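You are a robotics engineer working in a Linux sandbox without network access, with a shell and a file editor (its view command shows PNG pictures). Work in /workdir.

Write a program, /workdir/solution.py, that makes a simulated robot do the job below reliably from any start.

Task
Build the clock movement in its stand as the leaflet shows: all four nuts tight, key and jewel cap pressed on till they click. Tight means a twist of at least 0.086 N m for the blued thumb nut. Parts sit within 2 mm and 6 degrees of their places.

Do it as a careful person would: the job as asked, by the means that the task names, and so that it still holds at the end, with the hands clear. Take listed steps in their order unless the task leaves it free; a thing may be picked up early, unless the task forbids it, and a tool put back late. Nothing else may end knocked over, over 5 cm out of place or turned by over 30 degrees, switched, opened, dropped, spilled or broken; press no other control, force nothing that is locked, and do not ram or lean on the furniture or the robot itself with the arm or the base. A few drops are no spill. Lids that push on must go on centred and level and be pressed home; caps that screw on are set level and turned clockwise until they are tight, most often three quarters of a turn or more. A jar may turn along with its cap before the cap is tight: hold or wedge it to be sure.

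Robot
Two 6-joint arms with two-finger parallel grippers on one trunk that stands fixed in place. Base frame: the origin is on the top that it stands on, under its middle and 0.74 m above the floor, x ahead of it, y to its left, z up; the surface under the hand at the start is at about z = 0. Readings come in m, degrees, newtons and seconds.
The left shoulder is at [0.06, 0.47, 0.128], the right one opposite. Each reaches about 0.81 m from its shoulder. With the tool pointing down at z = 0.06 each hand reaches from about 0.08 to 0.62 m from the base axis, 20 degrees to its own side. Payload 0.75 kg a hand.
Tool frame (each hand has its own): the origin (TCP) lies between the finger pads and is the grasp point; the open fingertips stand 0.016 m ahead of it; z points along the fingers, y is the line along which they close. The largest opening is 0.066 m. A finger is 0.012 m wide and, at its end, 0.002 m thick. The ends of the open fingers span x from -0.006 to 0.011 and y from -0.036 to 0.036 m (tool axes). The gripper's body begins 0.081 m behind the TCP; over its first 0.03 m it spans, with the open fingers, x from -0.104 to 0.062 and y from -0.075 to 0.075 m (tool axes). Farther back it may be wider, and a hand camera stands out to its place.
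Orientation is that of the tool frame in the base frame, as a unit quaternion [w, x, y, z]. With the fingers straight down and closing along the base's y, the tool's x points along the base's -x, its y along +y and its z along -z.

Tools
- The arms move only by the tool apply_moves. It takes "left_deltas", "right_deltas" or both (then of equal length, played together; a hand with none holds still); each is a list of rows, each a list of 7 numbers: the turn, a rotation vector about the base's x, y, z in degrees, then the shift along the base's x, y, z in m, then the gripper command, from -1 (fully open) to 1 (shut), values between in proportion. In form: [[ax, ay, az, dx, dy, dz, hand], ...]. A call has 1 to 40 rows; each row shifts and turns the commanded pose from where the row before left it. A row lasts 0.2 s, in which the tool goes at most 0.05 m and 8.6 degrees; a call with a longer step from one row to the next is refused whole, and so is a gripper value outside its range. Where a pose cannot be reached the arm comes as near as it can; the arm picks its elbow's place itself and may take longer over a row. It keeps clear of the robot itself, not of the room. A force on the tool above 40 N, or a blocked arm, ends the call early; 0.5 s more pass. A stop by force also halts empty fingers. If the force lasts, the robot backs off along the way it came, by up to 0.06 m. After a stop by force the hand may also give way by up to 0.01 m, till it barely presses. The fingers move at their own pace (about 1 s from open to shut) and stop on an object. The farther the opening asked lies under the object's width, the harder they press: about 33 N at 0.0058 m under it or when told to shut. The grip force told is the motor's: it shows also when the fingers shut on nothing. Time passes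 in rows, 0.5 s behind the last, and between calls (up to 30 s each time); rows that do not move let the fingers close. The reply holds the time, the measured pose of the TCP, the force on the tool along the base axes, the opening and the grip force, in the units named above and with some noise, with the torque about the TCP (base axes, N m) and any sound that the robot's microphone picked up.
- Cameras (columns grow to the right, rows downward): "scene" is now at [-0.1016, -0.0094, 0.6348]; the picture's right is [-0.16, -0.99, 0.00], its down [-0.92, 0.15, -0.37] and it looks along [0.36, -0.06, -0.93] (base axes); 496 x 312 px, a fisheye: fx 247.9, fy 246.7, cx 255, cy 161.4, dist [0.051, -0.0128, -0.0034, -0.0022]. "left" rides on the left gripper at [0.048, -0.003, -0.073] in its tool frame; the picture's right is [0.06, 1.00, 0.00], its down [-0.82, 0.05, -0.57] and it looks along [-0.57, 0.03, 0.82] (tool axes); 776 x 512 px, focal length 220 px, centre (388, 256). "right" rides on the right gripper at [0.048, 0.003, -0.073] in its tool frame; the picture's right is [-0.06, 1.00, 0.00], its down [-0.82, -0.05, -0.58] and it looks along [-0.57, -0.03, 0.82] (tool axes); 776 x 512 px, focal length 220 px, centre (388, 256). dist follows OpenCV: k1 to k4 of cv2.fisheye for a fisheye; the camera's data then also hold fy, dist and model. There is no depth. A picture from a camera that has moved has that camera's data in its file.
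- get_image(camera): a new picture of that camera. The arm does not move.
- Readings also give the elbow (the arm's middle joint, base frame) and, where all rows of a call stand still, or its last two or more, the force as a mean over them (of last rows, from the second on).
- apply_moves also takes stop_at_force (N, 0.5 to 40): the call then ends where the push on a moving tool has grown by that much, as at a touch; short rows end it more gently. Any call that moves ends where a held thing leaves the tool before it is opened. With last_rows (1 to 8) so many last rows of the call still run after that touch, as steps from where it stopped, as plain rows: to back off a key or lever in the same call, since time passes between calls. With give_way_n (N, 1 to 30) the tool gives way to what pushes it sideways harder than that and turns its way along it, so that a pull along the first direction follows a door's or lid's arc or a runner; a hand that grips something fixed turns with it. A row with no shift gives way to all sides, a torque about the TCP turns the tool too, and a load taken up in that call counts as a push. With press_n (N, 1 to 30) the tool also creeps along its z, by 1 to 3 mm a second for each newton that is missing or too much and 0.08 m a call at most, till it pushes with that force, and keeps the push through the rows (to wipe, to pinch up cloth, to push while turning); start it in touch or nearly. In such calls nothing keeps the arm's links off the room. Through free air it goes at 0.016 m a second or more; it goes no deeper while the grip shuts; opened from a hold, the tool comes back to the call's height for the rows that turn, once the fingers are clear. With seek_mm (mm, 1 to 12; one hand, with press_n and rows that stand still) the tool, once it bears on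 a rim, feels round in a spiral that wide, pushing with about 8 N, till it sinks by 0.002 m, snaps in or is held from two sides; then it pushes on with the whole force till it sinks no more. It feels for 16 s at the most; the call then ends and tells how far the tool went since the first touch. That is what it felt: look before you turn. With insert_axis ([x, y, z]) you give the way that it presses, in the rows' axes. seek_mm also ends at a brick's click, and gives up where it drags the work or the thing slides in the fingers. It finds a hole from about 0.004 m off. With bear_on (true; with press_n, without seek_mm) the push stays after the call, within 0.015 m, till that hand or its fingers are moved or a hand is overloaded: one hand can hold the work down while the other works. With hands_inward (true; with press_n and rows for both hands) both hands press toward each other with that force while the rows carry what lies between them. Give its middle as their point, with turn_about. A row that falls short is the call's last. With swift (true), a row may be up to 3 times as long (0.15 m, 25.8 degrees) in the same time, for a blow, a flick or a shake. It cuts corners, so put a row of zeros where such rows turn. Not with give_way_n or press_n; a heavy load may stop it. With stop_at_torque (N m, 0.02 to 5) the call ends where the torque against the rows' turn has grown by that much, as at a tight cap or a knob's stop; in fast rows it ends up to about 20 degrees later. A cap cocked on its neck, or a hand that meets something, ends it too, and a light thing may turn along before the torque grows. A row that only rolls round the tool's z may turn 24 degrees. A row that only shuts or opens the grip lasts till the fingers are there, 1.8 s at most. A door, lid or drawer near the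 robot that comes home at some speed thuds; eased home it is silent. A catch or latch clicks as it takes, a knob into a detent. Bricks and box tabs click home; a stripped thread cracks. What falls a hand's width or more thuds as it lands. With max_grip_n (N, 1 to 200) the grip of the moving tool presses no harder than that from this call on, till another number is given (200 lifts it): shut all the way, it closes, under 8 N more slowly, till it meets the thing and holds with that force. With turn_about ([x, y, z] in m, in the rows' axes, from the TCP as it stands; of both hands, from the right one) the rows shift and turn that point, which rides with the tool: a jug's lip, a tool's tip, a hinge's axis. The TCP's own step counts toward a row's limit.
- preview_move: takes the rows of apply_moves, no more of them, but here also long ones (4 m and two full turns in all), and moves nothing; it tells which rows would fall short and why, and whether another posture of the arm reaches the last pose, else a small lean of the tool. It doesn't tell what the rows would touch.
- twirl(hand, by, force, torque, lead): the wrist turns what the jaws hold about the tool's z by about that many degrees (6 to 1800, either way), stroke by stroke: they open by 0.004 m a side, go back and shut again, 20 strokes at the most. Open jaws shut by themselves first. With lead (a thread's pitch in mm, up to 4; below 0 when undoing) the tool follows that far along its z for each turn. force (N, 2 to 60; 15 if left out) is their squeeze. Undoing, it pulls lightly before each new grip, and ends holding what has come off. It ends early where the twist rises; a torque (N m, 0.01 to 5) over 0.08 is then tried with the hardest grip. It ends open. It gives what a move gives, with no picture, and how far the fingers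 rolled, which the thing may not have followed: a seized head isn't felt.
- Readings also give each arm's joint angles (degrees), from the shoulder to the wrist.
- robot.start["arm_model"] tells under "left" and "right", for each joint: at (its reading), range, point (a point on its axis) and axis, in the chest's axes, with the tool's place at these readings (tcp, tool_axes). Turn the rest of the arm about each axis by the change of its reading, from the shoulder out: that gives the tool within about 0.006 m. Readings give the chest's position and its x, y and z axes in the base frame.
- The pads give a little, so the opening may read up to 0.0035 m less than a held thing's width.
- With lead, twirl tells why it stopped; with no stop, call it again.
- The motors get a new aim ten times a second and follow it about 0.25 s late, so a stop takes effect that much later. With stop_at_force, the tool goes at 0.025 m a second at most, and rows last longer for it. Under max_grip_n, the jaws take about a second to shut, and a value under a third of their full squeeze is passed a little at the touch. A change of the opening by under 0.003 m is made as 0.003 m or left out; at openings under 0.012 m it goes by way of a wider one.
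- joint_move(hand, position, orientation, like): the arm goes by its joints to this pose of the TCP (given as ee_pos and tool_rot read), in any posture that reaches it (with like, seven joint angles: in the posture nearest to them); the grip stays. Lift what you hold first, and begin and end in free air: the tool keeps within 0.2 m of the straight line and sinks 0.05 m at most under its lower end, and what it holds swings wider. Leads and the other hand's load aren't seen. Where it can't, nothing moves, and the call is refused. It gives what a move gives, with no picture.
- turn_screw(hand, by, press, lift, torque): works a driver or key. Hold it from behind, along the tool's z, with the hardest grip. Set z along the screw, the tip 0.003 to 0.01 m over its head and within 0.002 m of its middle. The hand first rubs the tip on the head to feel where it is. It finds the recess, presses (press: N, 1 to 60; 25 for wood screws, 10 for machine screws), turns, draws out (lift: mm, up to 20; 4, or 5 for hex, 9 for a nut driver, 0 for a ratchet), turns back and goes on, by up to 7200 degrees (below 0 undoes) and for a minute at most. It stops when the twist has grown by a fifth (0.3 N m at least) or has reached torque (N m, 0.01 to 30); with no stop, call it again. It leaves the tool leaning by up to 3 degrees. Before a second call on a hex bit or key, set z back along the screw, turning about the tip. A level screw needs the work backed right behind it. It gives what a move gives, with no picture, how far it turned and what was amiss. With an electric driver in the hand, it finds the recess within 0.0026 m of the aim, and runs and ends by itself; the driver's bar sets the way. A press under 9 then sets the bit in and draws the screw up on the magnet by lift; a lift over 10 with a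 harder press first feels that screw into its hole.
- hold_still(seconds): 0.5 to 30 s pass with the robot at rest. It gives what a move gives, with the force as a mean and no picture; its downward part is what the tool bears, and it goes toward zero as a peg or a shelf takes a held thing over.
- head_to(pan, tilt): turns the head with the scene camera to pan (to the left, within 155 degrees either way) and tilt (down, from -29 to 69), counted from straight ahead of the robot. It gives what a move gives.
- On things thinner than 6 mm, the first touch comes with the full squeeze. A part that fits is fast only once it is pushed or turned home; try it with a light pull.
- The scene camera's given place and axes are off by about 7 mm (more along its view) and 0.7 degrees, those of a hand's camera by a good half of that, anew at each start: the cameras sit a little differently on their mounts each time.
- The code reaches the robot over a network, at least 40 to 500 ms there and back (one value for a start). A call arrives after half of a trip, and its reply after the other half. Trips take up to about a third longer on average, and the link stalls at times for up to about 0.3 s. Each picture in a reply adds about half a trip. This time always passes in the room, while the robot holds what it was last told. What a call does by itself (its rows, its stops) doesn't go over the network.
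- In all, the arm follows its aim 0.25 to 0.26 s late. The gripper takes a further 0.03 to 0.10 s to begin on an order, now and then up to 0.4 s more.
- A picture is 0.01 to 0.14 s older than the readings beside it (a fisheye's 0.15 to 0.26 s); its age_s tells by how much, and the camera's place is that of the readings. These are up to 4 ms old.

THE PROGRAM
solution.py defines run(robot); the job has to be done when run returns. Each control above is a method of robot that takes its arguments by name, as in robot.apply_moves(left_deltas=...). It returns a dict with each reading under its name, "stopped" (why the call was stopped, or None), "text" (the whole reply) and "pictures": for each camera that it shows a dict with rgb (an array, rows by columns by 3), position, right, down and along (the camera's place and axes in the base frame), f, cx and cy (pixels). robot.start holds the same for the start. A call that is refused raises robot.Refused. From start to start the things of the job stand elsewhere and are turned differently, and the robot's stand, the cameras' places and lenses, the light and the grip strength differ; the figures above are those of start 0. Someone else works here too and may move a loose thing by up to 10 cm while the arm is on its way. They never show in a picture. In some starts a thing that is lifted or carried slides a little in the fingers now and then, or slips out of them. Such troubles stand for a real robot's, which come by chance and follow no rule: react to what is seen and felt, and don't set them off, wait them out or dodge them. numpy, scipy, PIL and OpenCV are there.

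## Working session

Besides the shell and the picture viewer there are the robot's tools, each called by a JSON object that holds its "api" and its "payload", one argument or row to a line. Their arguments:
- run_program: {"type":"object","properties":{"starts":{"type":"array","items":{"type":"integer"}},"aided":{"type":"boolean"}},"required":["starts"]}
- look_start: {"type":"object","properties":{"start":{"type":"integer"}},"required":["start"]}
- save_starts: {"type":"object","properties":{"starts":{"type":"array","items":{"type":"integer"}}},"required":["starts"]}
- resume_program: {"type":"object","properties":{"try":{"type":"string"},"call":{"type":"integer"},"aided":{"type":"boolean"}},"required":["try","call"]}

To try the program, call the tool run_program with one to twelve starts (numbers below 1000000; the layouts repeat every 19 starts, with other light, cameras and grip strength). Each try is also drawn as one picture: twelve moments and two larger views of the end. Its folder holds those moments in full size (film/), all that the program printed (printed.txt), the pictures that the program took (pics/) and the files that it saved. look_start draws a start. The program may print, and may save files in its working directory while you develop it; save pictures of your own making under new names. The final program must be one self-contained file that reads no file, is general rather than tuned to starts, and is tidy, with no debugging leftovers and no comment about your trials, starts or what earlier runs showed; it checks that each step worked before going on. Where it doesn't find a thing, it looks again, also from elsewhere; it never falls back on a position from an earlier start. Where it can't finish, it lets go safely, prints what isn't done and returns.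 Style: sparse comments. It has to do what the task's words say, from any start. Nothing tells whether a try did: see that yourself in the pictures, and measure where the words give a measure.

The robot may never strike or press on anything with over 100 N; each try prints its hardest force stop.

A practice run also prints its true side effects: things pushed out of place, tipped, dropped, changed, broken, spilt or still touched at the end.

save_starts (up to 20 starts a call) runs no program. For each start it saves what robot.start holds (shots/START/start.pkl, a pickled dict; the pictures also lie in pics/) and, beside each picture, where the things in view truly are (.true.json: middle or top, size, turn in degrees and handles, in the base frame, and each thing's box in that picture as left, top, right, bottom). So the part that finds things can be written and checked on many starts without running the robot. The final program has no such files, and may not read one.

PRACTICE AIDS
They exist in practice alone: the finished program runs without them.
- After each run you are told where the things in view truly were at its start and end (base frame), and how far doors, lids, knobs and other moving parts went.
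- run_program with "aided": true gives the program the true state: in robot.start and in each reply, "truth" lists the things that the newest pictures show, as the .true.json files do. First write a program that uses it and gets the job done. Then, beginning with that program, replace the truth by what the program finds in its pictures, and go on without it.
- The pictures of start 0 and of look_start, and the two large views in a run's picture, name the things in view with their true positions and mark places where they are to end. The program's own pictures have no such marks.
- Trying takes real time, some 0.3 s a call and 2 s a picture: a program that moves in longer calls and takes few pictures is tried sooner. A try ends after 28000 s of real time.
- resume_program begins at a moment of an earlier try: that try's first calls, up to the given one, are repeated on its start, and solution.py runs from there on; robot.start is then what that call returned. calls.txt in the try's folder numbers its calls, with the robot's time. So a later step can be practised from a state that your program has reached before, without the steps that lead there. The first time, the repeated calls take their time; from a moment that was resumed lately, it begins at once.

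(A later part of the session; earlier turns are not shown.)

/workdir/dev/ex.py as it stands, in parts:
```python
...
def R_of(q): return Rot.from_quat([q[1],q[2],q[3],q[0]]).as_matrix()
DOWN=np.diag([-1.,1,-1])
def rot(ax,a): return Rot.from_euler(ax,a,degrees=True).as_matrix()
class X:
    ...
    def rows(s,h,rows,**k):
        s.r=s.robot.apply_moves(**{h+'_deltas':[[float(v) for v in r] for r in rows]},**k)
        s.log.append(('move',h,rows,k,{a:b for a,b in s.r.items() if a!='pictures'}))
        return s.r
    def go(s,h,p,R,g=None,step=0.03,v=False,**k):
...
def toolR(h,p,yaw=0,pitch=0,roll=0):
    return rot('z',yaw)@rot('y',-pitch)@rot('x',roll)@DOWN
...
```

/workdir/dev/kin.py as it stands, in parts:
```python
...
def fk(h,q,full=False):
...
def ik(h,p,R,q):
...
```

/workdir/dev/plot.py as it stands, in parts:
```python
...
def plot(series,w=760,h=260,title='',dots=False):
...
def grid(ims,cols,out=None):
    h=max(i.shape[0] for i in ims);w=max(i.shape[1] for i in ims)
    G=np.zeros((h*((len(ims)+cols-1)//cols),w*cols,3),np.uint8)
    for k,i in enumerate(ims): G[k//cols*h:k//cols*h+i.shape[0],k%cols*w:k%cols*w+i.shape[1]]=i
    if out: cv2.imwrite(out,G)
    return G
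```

```bash
cd /workdir; cat > dev/a5.py <<'E'
import sys;sys.path.insert(0,'/workdir/dev')
from ex import *;from kin import *;from plot import *
st,log=pickle.load(open('runs/005_start0/log.pkl','rb'))
ims=[]
for h in('right','left'):
    pc=np.array(st[h+'_ee_pos']);Rc=R_of(st[h+'_tool_rot']);E=[];Q=[];P=[];S=[];qp=np.delete(st[h+'_joint angles'],2);DQ=[]
    for l in log:
        if l[1]!=h or l[0]!='move': continue
        r=l[4];q=np.delete(r[h+'_joint angles'],2)
        for row in l[2]:
            pc=pc+row[3:6];Rc=Rot.from_rotvec(np.radians(row[:3])).as_matrix()@Rc
        pm,Rm=np.array(r[h+'_ee_pos']),R_of(r[h+'_tool_rot'])
        P.append(np.r_[(pc-pm)*1000,np.degrees(Rot.from_matrix(Rc@Rm.T).as_rotvec())])
        if len(P)>62: break
    P=np.array(P)
    ims+=[plot(list(P.T[:3]),title=h+' cmd-meas pos'),plot(list(P.T[3:]),title='rot')]
grid(ims,2,'v/a.png')
print([l[4]['text'] for l in log if l[0]=='move'][5])
E
python3 dev/a5.py
```

```text
time_s: 14.0
left_ee_pos: [0.2506, 0.3301, 0.2557]
left_tool_rot: [-0.001, -0.001, 1.0, -0.002]
left_force: [3.3, -3.2, 2.0]
left_torque: [-0.06, -0.18, -0.01]
left_width: 0.066
left_grip_force: 0.0
left_joint angles: [36.1, -23.0, 0.0, 107.7, 0.3, 95.3, 36.2]
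left_elbow: [0.01, 0.5072, 0.4272]
right_ee_pos: [0.2998, -0.0138, 0.1407]
right_tool_rot: [-0.005, -0.34, 0.94, 0.009]
right_force: [5.6, 11.2, 2.8]
right_torque: [-0.29, 0.0, -0.02]
right_width: 0.066
right_grip_force: 0.0
right_joint angles: [61.8, 33.4, 0.0, 57.6, 1.2, 88.8, 22.0]
right_elbow: [0.1609, -0.2811, 0.346]
right joints allow a turn about the tool's z of: [150.0, -190.0]
chest position: [0.0001, -0.0001, 0.128]
chest axes: [[1.0, 0.0, 0.0], [0.0, 1.0, 0.0], [0.0, 0.0, 1.0]]
head pan, tilt: [-9.2, 68.5]
```

View /workdir/v/a.png

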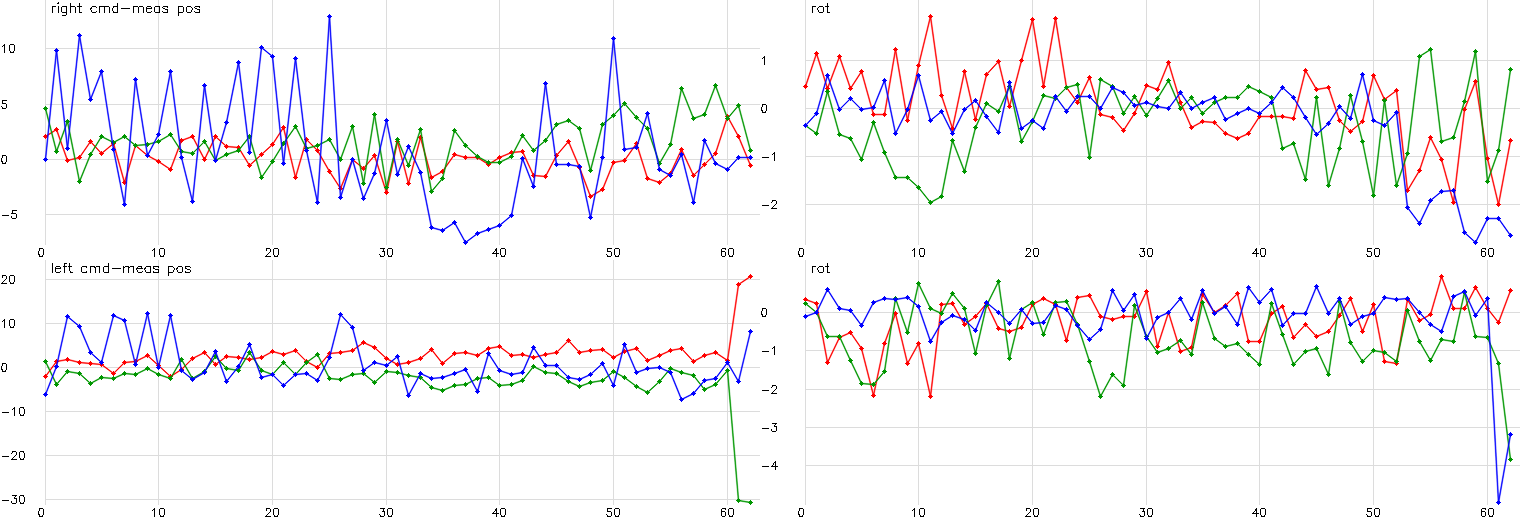

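```bash
cd /workdir; cat > solution.py <<'E'
import sys; sys.path.insert(0,'/workdir/dev')
from ex import *
def run(robot):
    x=X(robot);h='right'
    x.go('left',[0.25,0.3,0.25],DOWN)
    p=[0.28,-0.06,0.13]
    x.go(h,p,toolR(h,p,75,20),v=True)
    q=np.delete(x.r[h+'_joint angles'],2).astype(float);out=[]
    def st(j,d,n=1):
        p0,R0=fk(h,q);q[j]+=d;p1,R1=fk(h,q)
        r=x.rows(h,[list(np.degrees(Rot.from_matrix(R1@R0.T).as_rotvec())/n)+list((p1-p0)/n)+[-1]]*n)
        P=robot.get_image(camera=h)['pictures'][h]
        out.append((j,q.copy(),{k:v for k,v in r.items() if k!='pictures'},{k:v for k,v in P.items() if k!='rgb'}))
    for j,s in ((0,0.04),(1,0.1),(2,0.08),(3,0.06),(4,0.06)):
        st(j,s*20)
        for i in range(6): st(j,s/2)
        for i in range(2): st(j,0)
        for i in range(22): st(j,-s)
        for i in range(2): st(j,0)
        for d in (15,2,2,-15,-2,-2,6,0,0): st(j,s*d)
    pickle.dump(out,open('out.pkl','wb'))
E
cat > dev/a6.py <<'E'
import sys;sys.path.insert(0,'/workdir/dev')
from ex import *;from kin import *;from plot import *
import glob
out=pickle.load(open(sorted(glob.glob('runs/*/out.pkl'))[-1],'rb'));h='right'
M=np.array([[-0.0598, -0.8164, -0.5744, .0471947], [0.9982, -0.0484, -0.035, .0035732], [0.0008, -0.5754, 0.8178, -.0733344], [0.0, 0.0, 0.0, 1.0]])
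Q=[];Q1=[]
for j,q,r,P in out:
    C=np.eye(4);C[:3]=np.c_[P['right'],P['down'],P['along'],P['position']];T=C@np.linalg.inv(M)
    Q.append(ik(h,T[:3,3],T[:3,:3],q));Q1.append(ik(h,np.array(r[h+'_ee_pos']),R_of(r[h+'_tool_rot']),q))
Q=np.array(Q);C=np.array([o[1] for o in out]);J=np.array([o[0] for o in out]);ims=[]
for j in range(5):
    m=J==j;ims+=[plot([(C[m,j],Q[m,j])],title=f'joint {j} meas vs cmd',w=500),plot([C[m,j]-Q[m,j]],title='err',w=500),plot([Q[:,j]],title='all',w=500)]
grid(ims,3,'v/a.png')
E
```

```text
(no output)
```

{"api": "run_program", "payload": {
  "starts": [0]
}}

```text
start 0: the program ran to its end; ended at 335 s after 422 calls; force stops 0; side effects: none; picture: runs/006_start0/film.png
truly, at the start (base frame, m): spring barrel middle [0.487, 0.16, 0.01], turned 86.0 degrees; large clock wheel middle [0.081, 0.137, 0.019], turned 92.0 degrees; medium clock wheel middle [0.212, 0.08, 0.019], turned -45.0 degrees; small clock wheel middle [0.243, 0.143, 0.027], turned -128.0 degrees; escape wheel middle [0.115, 0.019, 0.019], turned -104.0 degrees; pallet anchor middle [0.247, 0.266, 0.027], turned -11.0 degrees; brass pillar middle [0.362, -0.071, 0.019], turned 58.0 degrees; brass pillar middle [0.385, -0.147, 0.019], turned -130.0 degrees; brass pillar middle [0.215, -0.227, 0.019], turned -177.0 degrees; straight bridge middle [0.454, 0.028, 0.02], turned -92.0 degrees; cross bridge middle [0.451, -0.069, 0.021], turned -92.0 degrees; ratchet wheel middle [0.361, 0.172, 0.012], turned 174.0 degrees; balance wheel middle [0.473, 0.326, 0.005], turned 71.0 degrees; blued thumb nut middle [0.286, -0.208, 0.014], turned 103.0 degrees; blued thumb nut middle [0.287, -0.268, 0.014], turned 71.0 degrees; blued thumb nut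 middle [0.323, -0.23, 0.014], turned 120.0 degrees
truly, at the end (base frame, m): spring barrel middle [0.487, 0.16, 0.01], turned 86.0 degrees; large clock wheel middle [0.081, 0.137, 0.019], turned 92.0 degrees; medium clock wheel middle [0.212, 0.08, 0.019], turned -45.0 degrees; small clock wheel middle [0.243, 0.143, 0.027], turned -128.0 degrees; escape wheel middle [0.115, 0.019, 0.019], turned -104.0 degrees; pallet anchor middle [0.247, 0.266, 0.027], turned -11.0 degrees; brass pillar middle [0.362, -0.071, 0.019], turned 58.0 degrees; brass pillar middle [0.385, -0.147, 0.019], turned -130.0 degrees; straight bridge middle [0.454, 0.028, 0.02], turned -92.0 degrees; cross bridge middle [0.451, -0.069, 0.021], turned -92.0 degrees; ratchet wheel middle [0.361, 0.172, 0.012], turned 174.0 degrees; balance wheel middle [0.473, 0.326, 0.005], turned 71.0 degrees; blued thumb nut middle [0.286, -0.208, 0.014], turned 103.0 degrees; blued thumb nut middle [0.287, -0.268, 0.014], turned 71.0 degrees; blued thumb nut middle [0.323, -0.23, 0.014], turned 120.0 degrees; winding key middle [0.237, 0.342, 0.006], turned -28.0 degrees
go [0.28, -0.06, 0.13] -> [0.2801, -0.0617, 0.1351] [-0.32 -0.83  0.2 ] None 5.2
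```

```bash
cd /workdir; python3 dev/a6.py
```

```text
(no output)
```

View /workdir/v/a.png

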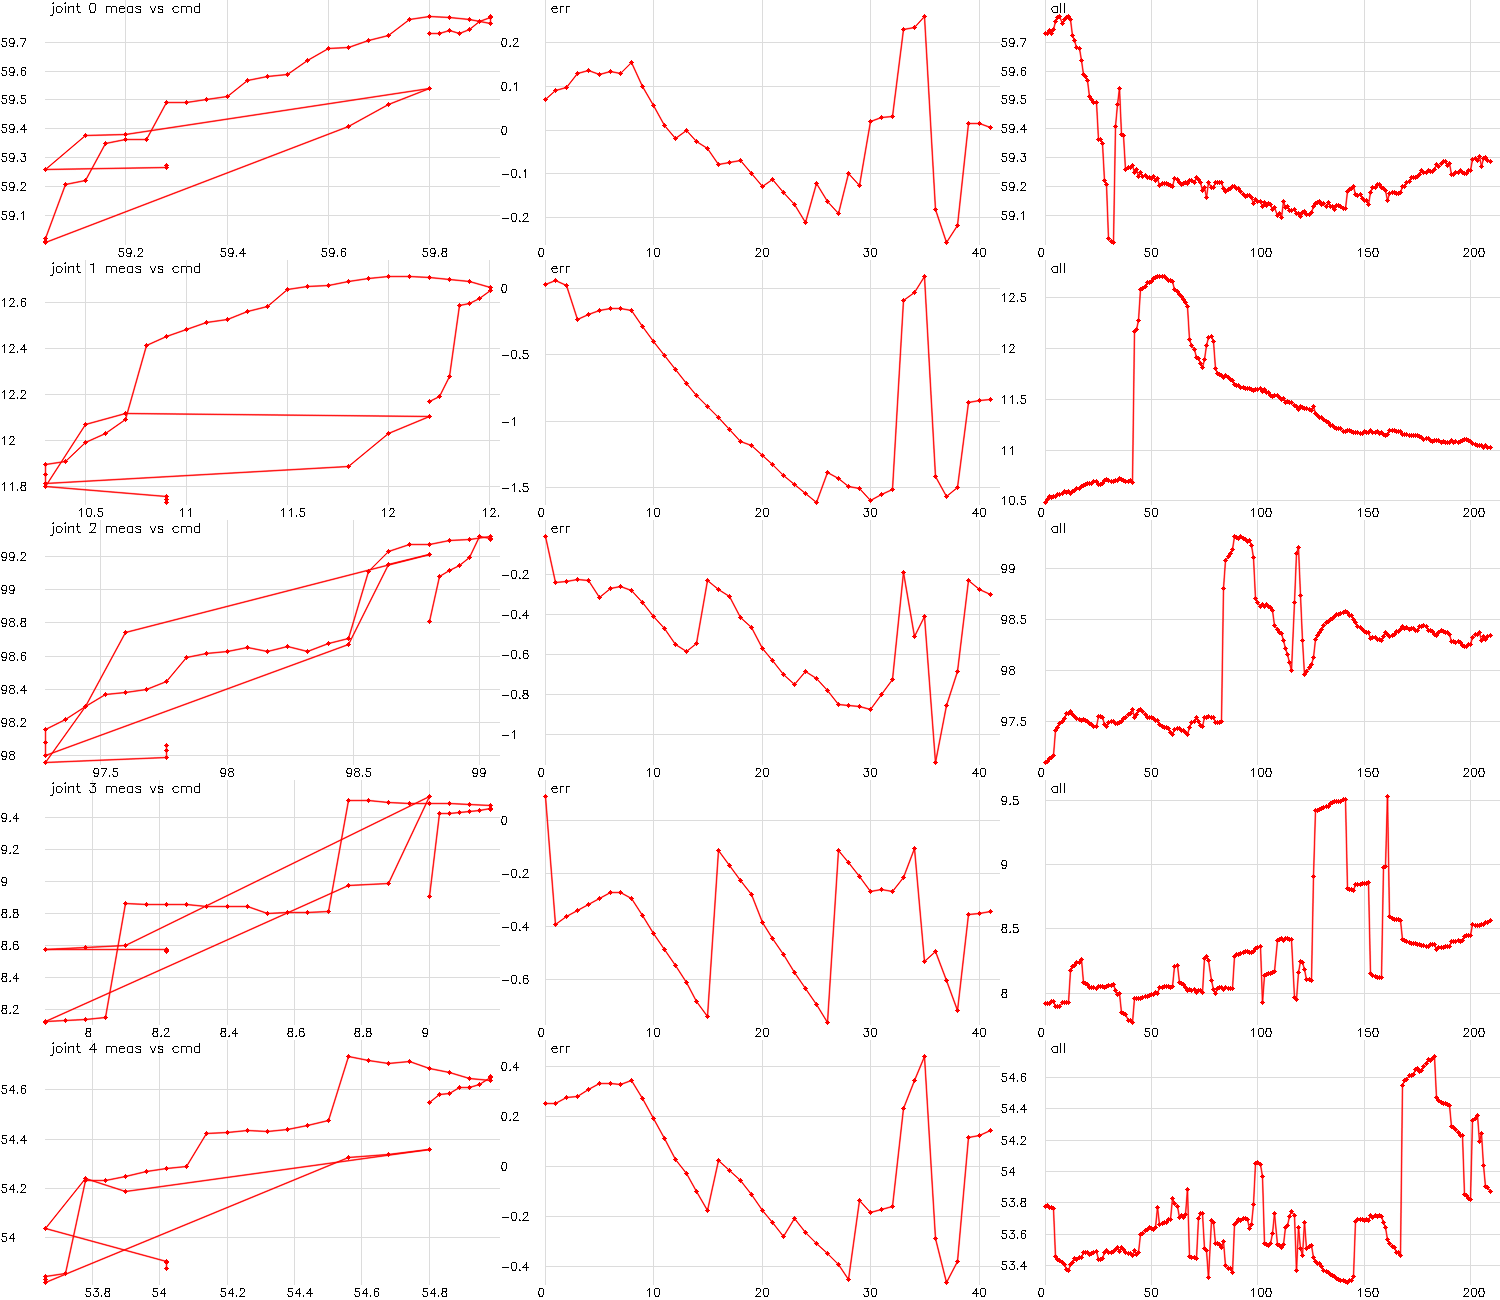

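```bash
cd /workdir; cat > dev/a6.py <<'E'
import sys;sys.path.insert(0,'/workdir/dev')
from ex import *;from kin import *;from plot import *
import glob
out=pickle.load(open(sorted(glob.glob('runs/*/out.pkl'))[-1],'rb'));h='right'
M=np.array([[-0.0598, -0.8164, -0.5744, .0471947], [0.9982, -0.0484, -0.035, .0035732], [0.0008, -0.5754, 0.8178, -.0733344], [0.0, 0.0, 0.0, 1.0]])
Q=[];E=[];W=[];X_=[];XC=[]
Rr=rot('z',59.5)
for j,q,r,P in out:
    C=np.eye(4);C[:3]=np.c_[P['right'],P['down'],P['along'],P['position']];T=C@np.linalg.inv(M)
    Q.append(ik(h,T[:3,3],T[:3,:3],q));p,R=fk(h,q)
    E.append(np.r_[(p-T[:3,3])@Rr*1000,np.degrees(Rot.from_matrix(R@T[:3,:3].T).as_rotvec())@Rr])
    X_.append(T[:3,3]@Rr*1000);XC.append(p@Rr*1000)
    W.append(np.r_[np.array(r[h+'_force'])@Rr,np.array(r[h+'_torque'])@Rr])
Q,E,W,X_,XC=map(np.array,(Q,E,W,X_,XC));C=np.array([o[1] for o in out])
s=slice(80,210)
grid([plot(list((C-C[80])[s].T),title='cmd joints r g b m c',w=1500,h=220),plot(list((Q-Q[80])[s].T),title='meas joints',w=1500,h=260),plot(list(E[s].T[:3]),title='pos err radial tang z',w=1500,h=220),plot(list(E[s].T[3:]),title='rot err',w=1500,h=220),plot(list(W[s].T[:3]),title='force',w=1500,h=200),plot(list(W[s].T[3:]),title='torque',w=1500,h=200)],1,'v/a.png')
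E
python3 dev/a6.py
```

```text
(no output)
```

View /workdir/v/a.png

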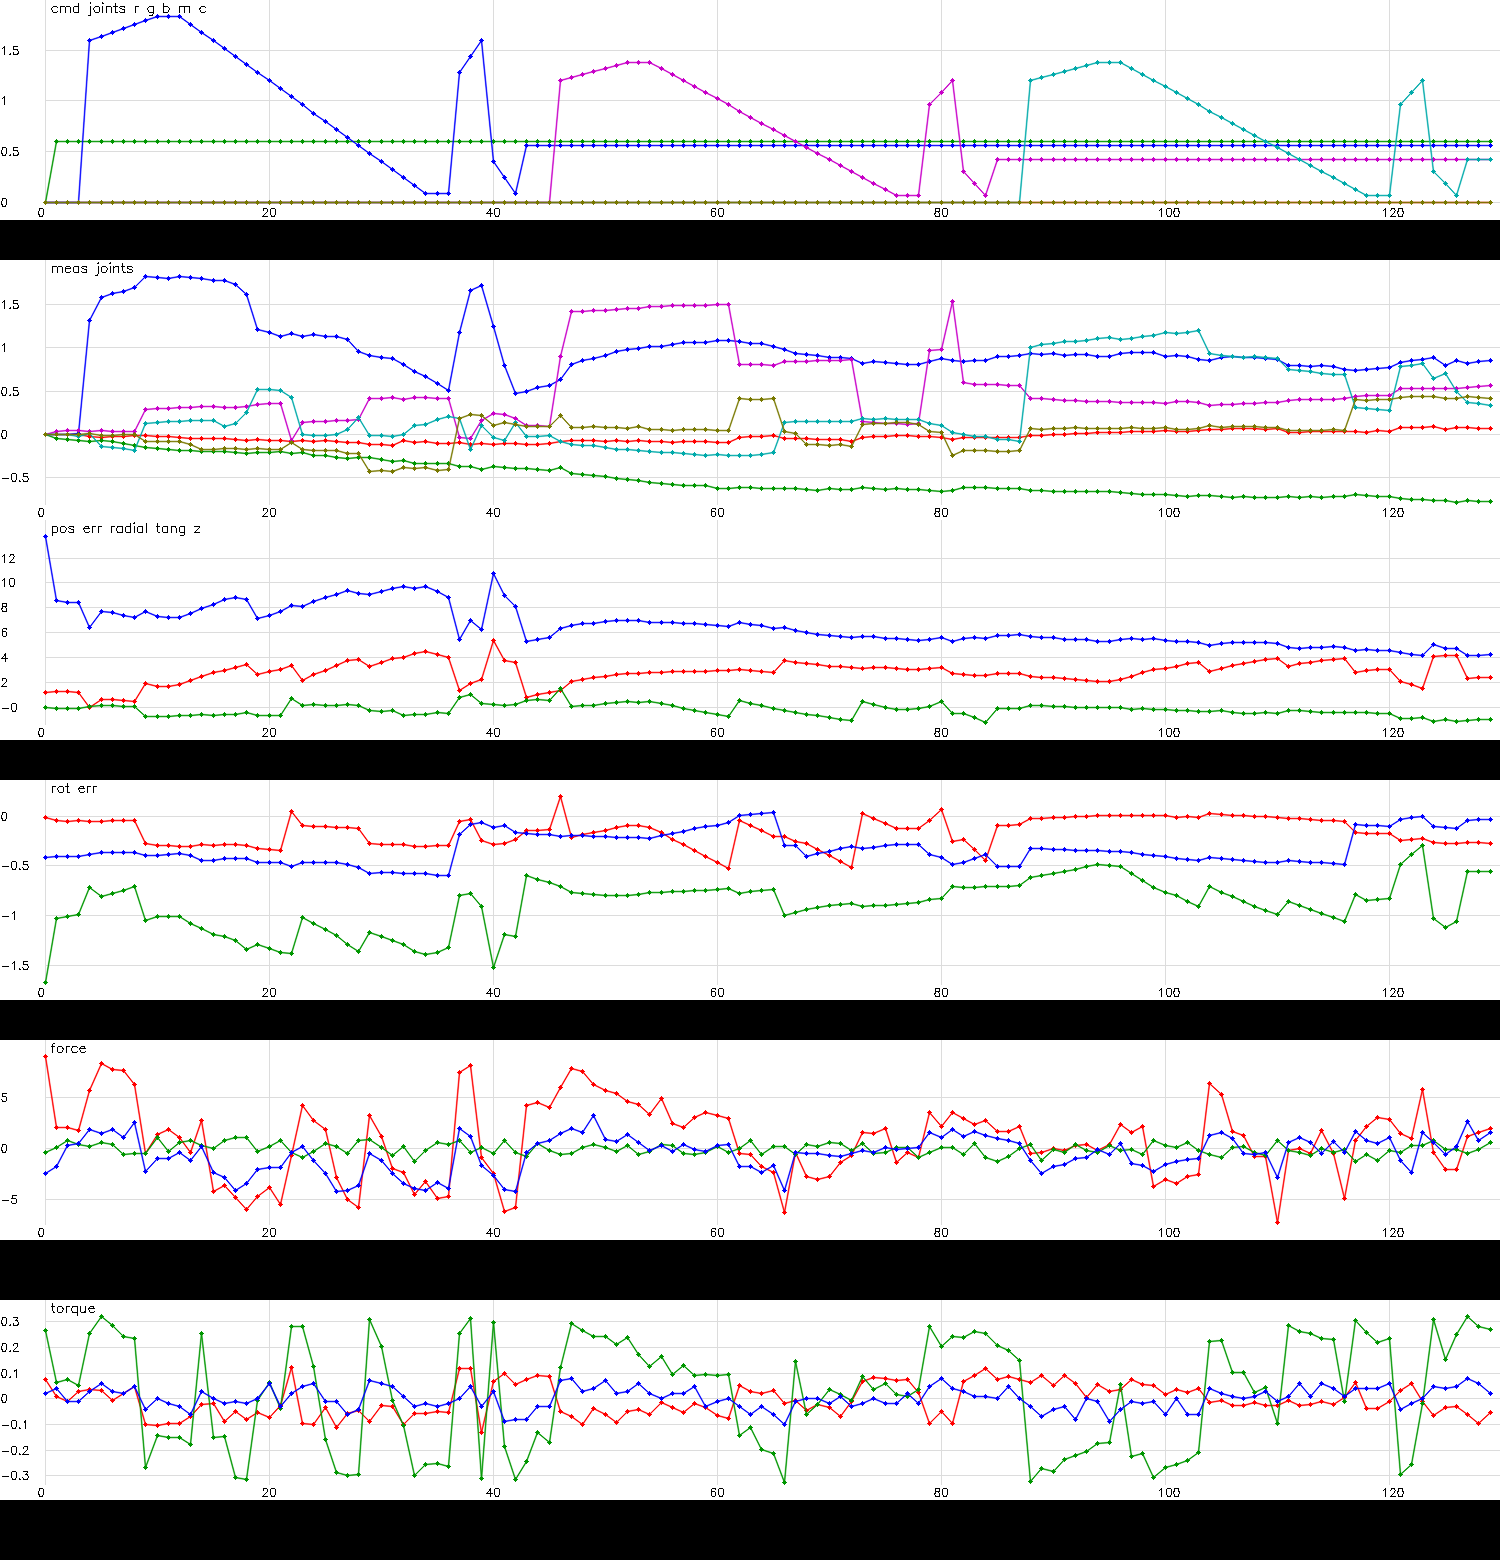

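```bash
cd /workdir; ls; ls dev src runs; cat src/a_geom.py; cat src/b_vision.py
```

```text
dev
pics
runs
shots
show.py
solution.py
src
start0
v
dev:
__pycache__
a1.py
a2.py
a3.py
a4.py
a5.py
a6.py
c1.pkl
c1.py
c2.py
ex.py
kin.py
load.py
plot.py

runs:
002_start4
003_start0
004_start0
005_start0
006_start0

src:
a_geom.py
b_vision.py
import time

import cv2
import numpy as np
from scipy.optimize import least_squares
from scipy.spatial.transform import Rotation

UP = np.array([0.0, 0.0, 1.0])
DOWN = np.diag([-1.0, 1.0, -1.0])


def unit(v):
    v = np.asarray(v, float)
    return v / np.maximum(np.linalg.norm(v, axis=-1, keepdims=True), 1e-12)


def norm(v):
    return float(np.linalg.norm(v))


def wrap(angle, period=360.0):
    return (angle + period / 2) % period - period / 2


def turn(degrees):
    return cv2.Rodrigues(np.radians(np.asarray(degrees, float)))[0]


def turn_of(matrix):
    return Rotation.from_matrix(matrix[:3, :3]).as_rotvec(degrees=True)


def rot_x(a):
    c, s = np.cos(np.radians(a)), np.sin(np.radians(a))
    return np.array([[1, 0, 0], [0, c, -s], [0, s, c]])


def rot_y(a):
    c, s = np.cos(np.radians(a)), np.sin(np.radians(a))
    return np.array([[c, 0, s], [0, 1, 0], [-s, 0, c]])


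def rot_z(a):
    c, s = np.cos(np.radians(a)), np.sin(np.radians(a))
    return np.array([[c, -s, 0], [s, c, 0], [0, 0, 1]])


def pose(rotation=None, position=(0, 0, 0)):
    t = np.eye(4)
    if rotation is not None:
        t[:3, :3] = rotation
    t[:3, 3] = position
    return t


def inverse(t):
    return pose(t[:3, :3].T, -t[:3, :3].T @ t[:3, 3])


def apply(t, points):
    return np.asarray(points, float) @ t[:3, :3].T + t[:3, 3]


def nudged(t, step):
    """Turns a pose about its own origin by step[:3] (degrees) and shifts it by step[3:]."""
    return pose(turn(step[:3]) @ t[:3, :3], t[:3, 3] + step[3:])


def shifted(t, offset):
    return pose(t[:3, :3], t[:3, 3] + offset)


def gap(a, b):
    """The step that nudges pose b onto pose a."""
    return np.r_[turn_of(a[:3, :3] @ b[:3, :3].T), a[:3, 3] - b[:3, 3]]


def heading(v):
    return float(np.degrees(np.arctan2(v[1], v[0])))


def angle_between(a, b):
    return float(np.degrees(np.arccos(np.clip(unit(a) @ unit(b), -1, 1))))


def swing(a, b):
    """The smallest rotation that takes direction a to direction b."""
    return turn(unit(np.cross(a, b)) * angle_between(a, b))
class Shape:
    """Edge samples and occluding solids of a rigid thing, in mm."""

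    def __init__(self, spacing=1.2):
        self.spacing = spacing
        self.rows = np.zeros((0, 13))
        self.solids = np.zeros((0, 7))

    def _add(self, points, tangent, outward, side=0, radius=0, sign=0, weight=1):
        n = len(points)
        columns = [points, np.broadcast_to(tangent, (n, 3)), np.broadcast_to(outward, (n, 3))]
        columns += [np.broadcast_to(v, (n,))[:, None] for v in (side, radius, sign, weight)]
        self.rows = np.vstack([self.rows, np.hstack(columns)])
        return self

    def ring(self, radius, z, at=(0, 0), arc=(0, 360), upright=False, **kind):
        n = max(3, int(np.radians(arc[1] - arc[0]) * max(radius, 2.5) / self.spacing + 0.37))
        a = np.radians(arc[0] + (arc[1] - arc[0]) * (np.arange(n) + 0.5) / n)
        out = np.c_[np.cos(a), np.sin(a), 0 * a]
        points, tangent = out * radius + [at[0], at[1], z], np.cross(UP, out)
        order = [0, 2, 1] if upright else [0, 1, 2]
        return self._add(points[:, order], tangent[:, order], out[:, order], **kind)

    def line(self, a, b, outward, **kind):
        a, b = np.array(a, float), np.array(b, float)
        n = max(1, int(norm(b - a) / self.spacing + 0.37))
        points = a + (b - a) * ((np.arange(n) + 0.5) / n)[:, None]
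        return self._add(points, unit(b - a), np.array(outward, float), **kind)

    def wall(self, radius, z0, z1, at=(0, 0), **kind):
        for side in (-1, 1):
            self.line((*at, z0), (*at, z1), UP, side=side, radius=radius, **kind)
        return self

    def solid(self, radius, z0, z1, at=(0, 0), bore=-1, upright=False):
        self.solids = np.vstack([self.solids, [*at, radius, bore, z0, z1, upright]])
        return self

    def joined(self, other, offset, edges=True):
        both = Shape(self.spacing)
        rows, solids = other.rows.copy(), other.solids.copy()
        rows[:, :3] += offset
        for s in solids:
            x, y, z = np.array(offset)[[0, 2, 1]] if s[6] else offset
            s[[0, 1, 4, 5]] += x, y, z, z
        both.rows = np.vstack([self.rows, rows]) if edges else self.rows
        both.solids = np.vstack([self.solids, solids])
        return both

    def hides(self, points, eye, margin=-0.08):
        hidden = np.zeros(len(points), bool)
        for upright, order in ((0, [0, 1, 2]), (1, [0, 2, 1])):
            s = self.solids[self.solids[:, 6] == upright]
            if not len(s):
                continue
            p = points[:, order]
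            d = eye[order] - p
            dz = np.where(np.abs(d[:, 2:]) < 1e-6, 1e-6, d[:, 2:])
            t0, t1 = (s[:, 4] - margin - p[:, 2:]) / dz, (s[:, 5] + margin - p[:, 2:]) / dz
            lo, hi = np.clip(np.minimum(t0, t1), 0, 1), np.clip(np.maximum(t0, t1), 0, 1)
            x, y = p[:, :1] - s[:, 0], p[:, 1:2] - s[:, 1]
            dx, dy = d[:, :1], d[:, 1:2]
            t = np.clip(-(x * dx + y * dy) / (dx * dx + dy * dy + 1e-9), lo, hi)
            near, first, last = (np.hypot(x + k * dx, y + k * dy) for k in (t, lo, hi))
            hidden |= ((hi > lo) & (near < s[:, 2] + margin) & (np.maximum(first, last) > s[:, 3] - margin)).any(1)
        return hidden

    def seen_from(self, eye):
        """Sample points and their outward directions, with silhouettes placed for this eye."""
        points, outward = self.rows[:, :3].copy(), self.rows[:, 6:9].copy()
        wall = self.rows[:, 9] != 0
        d = eye[:2] - points[wall, :2]
        radius = self.rows[wall, 10]
        spread = np.arccos(np.minimum(radius / np.maximum(np.hypot(*d.T), 1e-6), 1))
        a = np.arctan2(d[:, 1], d[:, 0]) + self.rows[wall, 9] * spread
        outward[wall] = np.c_[np.cos(a), np.sin(a), 0 * a]
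        points[wall] += outward[wall] * radius[:, None]
        return points, outward


def sample(image, uv):
    flat = uv.reshape(uv.shape[0], -1, 2).astype(np.float32)
    values = cv2.remap(image, flat, None, cv2.INTER_LINEAR, borderMode=cv2.BORDER_REPLICATE)
    return values.reshape(uv.shape[:-1] + image.shape[2:])


class View:
    """A hand camera's picture with its colour gradients."""

    def __init__(self, picture):
        self.rgb = picture["rgb"]
        self.f = picture["f"]
        self.centre = np.array([picture["cx"], picture["cy"]]) - 0.5
        self.size = np.array(self.rgb.shape[1::-1])
        axes = np.c_[picture["right"], picture["down"], picture["along"]]
        self.read = pose(Rotation.from_matrix(axes).as_matrix(), np.array(picture["position"]) * 1000)
        self.pose = self.read
        self.blocked = np.zeros(self.rgb.shape[:2], np.uint8)
        mix = np.float32([[0.35, 0.45, 0.2], [0.8, -0.8, 0], [0.35, 0.35, -0.7]])
        self.colour = cv2.GaussianBlur(self.rgb.astype(np.float32) @ mix.T, (0, 0), 0.6)
        self.dx = cv2.Scharr(self.colour, -1, 1, 0, scale=1 / 32)
        self.dy = cv2.Scharr(self.colour, -1, 0, 1, scale=1 / 32)
        self.level = cv2.blur(self.colour[..., 0], (7, 7))

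    def pixels(self, in_camera):
        return in_camera[..., :2] / np.maximum(in_camera[..., 2:], 1.0) * self.f + self.centre

    def project(self, points):
        return self.pixels(apply(inverse(self.pose), points))

    def rays(self, uv):
        flat = (np.asarray(uv, float) - self.centre) / self.f
        return np.concatenate([flat, np.ones_like(flat[..., :1])], -1) @ self.pose[:3, :3].T

    def on_level(self, uv, z):
        ray = self.rays(uv)
        return self.pose[:3, 3] + ray * ((z - self.pose[2, 3]) / np.minimum(ray[..., 2:], -1e-3))

    def clear(self, uv):
        inside = np.all((uv > 2) & (uv < self.size - 3), -1)
        at = np.clip(uv + 0.5, 0, self.size - 1).astype(int)
        return inside & (self.blocked[at[..., 1], at[..., 0]] == 0)

    def outline(self, shape, where, eye=None):
        """The visible edge samples: index, point in the camera's frame, pixel and outward pixel normal."""
        to_camera = inverse(self.pose if eye is None else eye) @ where
        origin = inverse(to_camera)[:3, 3]
        points, outward = shape.seen_from(origin)
        seen = apply(to_camera, points)
        uv = self.pixels(seen)
        along = self.pixels(apply(to_camera, points + 0.1 * shape.rows[:, 3:6])) - uv
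        away = self.pixels(apply(to_camera, points + 0.1 * outward)) - uv
        normal = unit(along[:, ::-1] * [1, -1])
        normal *= np.where((normal * away).sum(1) < 0, -1, 1)[:, None]
        length = np.linalg.norm(along, axis=1) * 10 * seen[:, 2] / self.f
        keep = np.flatnonzero(self.clear(uv) & (seen[:, 2] > 15) & (length > 0.15))
        keep = keep[~shape.hides(points[keep], origin)]
        weight = shape.rows[keep, 12] * np.minimum(length[keep], 1)
        return keep, seen[keep], uv[keep], normal[keep], weight

    def strength(self, uv, normal, sign, spread=(-1.0, 0.0, 1.0)):
        """How clearly an edge with this normal runs through each pixel, from 0 to 1, and its raw slope."""
        tangent = normal[..., ::-1] * [1, -1]
        gx = sum(sample(self.dx, uv + k * tangent) for k in spread) / len(spread)
        gy = sum(sample(self.dy, uv + k * tangent) for k in spread) / len(spread)
        across = gx * normal[..., :1] + gy * normal[..., 1:]
        slope = np.linalg.norm(across, axis=-1)
        askew = np.linalg.norm(gx * tangent[..., :1] + gy * tangent[..., 1:], axis=-1)
        net = np.maximum(slope - askew, 0) * np.where(sign * across[..., 0] > 0, 0.15, 1)
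        half = 1.5 + 0.035 * sample(self.level, uv)
        return net ** 2 / (net ** 2 + half ** 2), slope

    def nearest_edges(self, uv, normal, sign, reach):
        steps = np.arange(-np.ceil(reach) - 1, np.ceil(reach) + 1.1, 0.5)
        line = uv[:, None] + steps[:, None] * normal[:, None]
        clarity, slope = self.strength(line, normal[:, None], sign[:, None])
        left, mid, right = slope[:, :-4], slope[:, 2:-2], slope[:, 4:]
        peak = (mid >= slope[:, 1:-3]) & (mid > slope[:, 3:-1]) & self.clear(line[:, 2:-2])
        offset = steps[2:-2] + np.clip(0.5 * (left - right) / np.minimum(left - 2 * mid + right, -1e-3), -0.5, 0.5)
        merit = peak * clarity[:, 2:-2] * mid ** 0.5 * np.exp(-(offset / reach) ** 2 * 1.5)
        at = np.arange(len(uv)), merit.argmax(1)
        return offset[at], (peak * clarity[:, 2:-2])[at]


class Fit:
    def __init__(self, where, info, score, seen):
        self.pose, self.info, self.score, self.seen = where, info, score, seen


def fit(shape, views, where, prior=None, centre=None, reaches=(5, 3.5, 2.5, 2, 1.5, 1.5)):
    """Moves a shape's pose onto the edges in the views; prior is an information matrix about centre."""
    centre = where if centre is None else centre
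    prior = np.eye(6) * 1e-4 if prior is None else prior
    info, score, seen = prior, 0.0, 0.0
    for reach in reaches:
        slopes, offsets, weights, counts = [], [], [], []
        for view in views:
            keep, points, uv, normal, weight = view.outline(shape, where)
            if not len(keep):
                continue
            offset, clarity = view.nearest_edges(uv, normal, shape.rows[keep, 11], reach)
            depth = points[:, 2:]
            pull = np.c_[normal, -(normal * points[:, :2]).sum(1, keepdims=True) / depth] * view.f / depth
            pull = pull @ view.pose[:3, :3].T
            arm = apply(view.pose, points) - where[:3, 3]
            slopes.append(np.c_[np.radians(np.cross(arm, pull)), pull])
            offsets.append(offset)
            weights.append(weight * clarity)
            counts.append(weight)
        if not slopes:
            return Fit(where, prior, 0.0, 0.0)
        slopes, offsets, weights, counts = map(np.concatenate, (slopes, offsets, weights, counts))
        drift, step, scale = gap(where, centre), np.zeros(6), 0.35 * reach
        for _ in range(4):
            w = weights / (1 + ((offsets - slopes @ step) / scale) ** 2) / (scale + 0.3) ** 2
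            info = slopes.T @ (slopes * w[:, None]) + prior
            step = np.linalg.solve(info, slopes.T @ (w * offsets) - prior @ drift)
        where = nudged(where, step)
        seen = counts.sum() / shape.rows[:, 12].sum()
        score = (weights * np.exp(-((offsets - slopes @ step) / 1.0) ** 2)).sum() / counts.sum()
    return Fit(where, info, score, seen)


def spread(turns, shifts, axes=np.eye(3)):
    """The information matrix of independent errors (degrees, mm) along the given axes."""
    info = np.zeros((6, 6))
    info[:3, :3] = axes @ np.diag(1 / (np.ones(3) * turns) ** 2) @ axes.T
    info[3:, 3:] = axes @ np.diag(1 / (np.ones(3) * shifts) ** 2) @ axes.T
    return info
```

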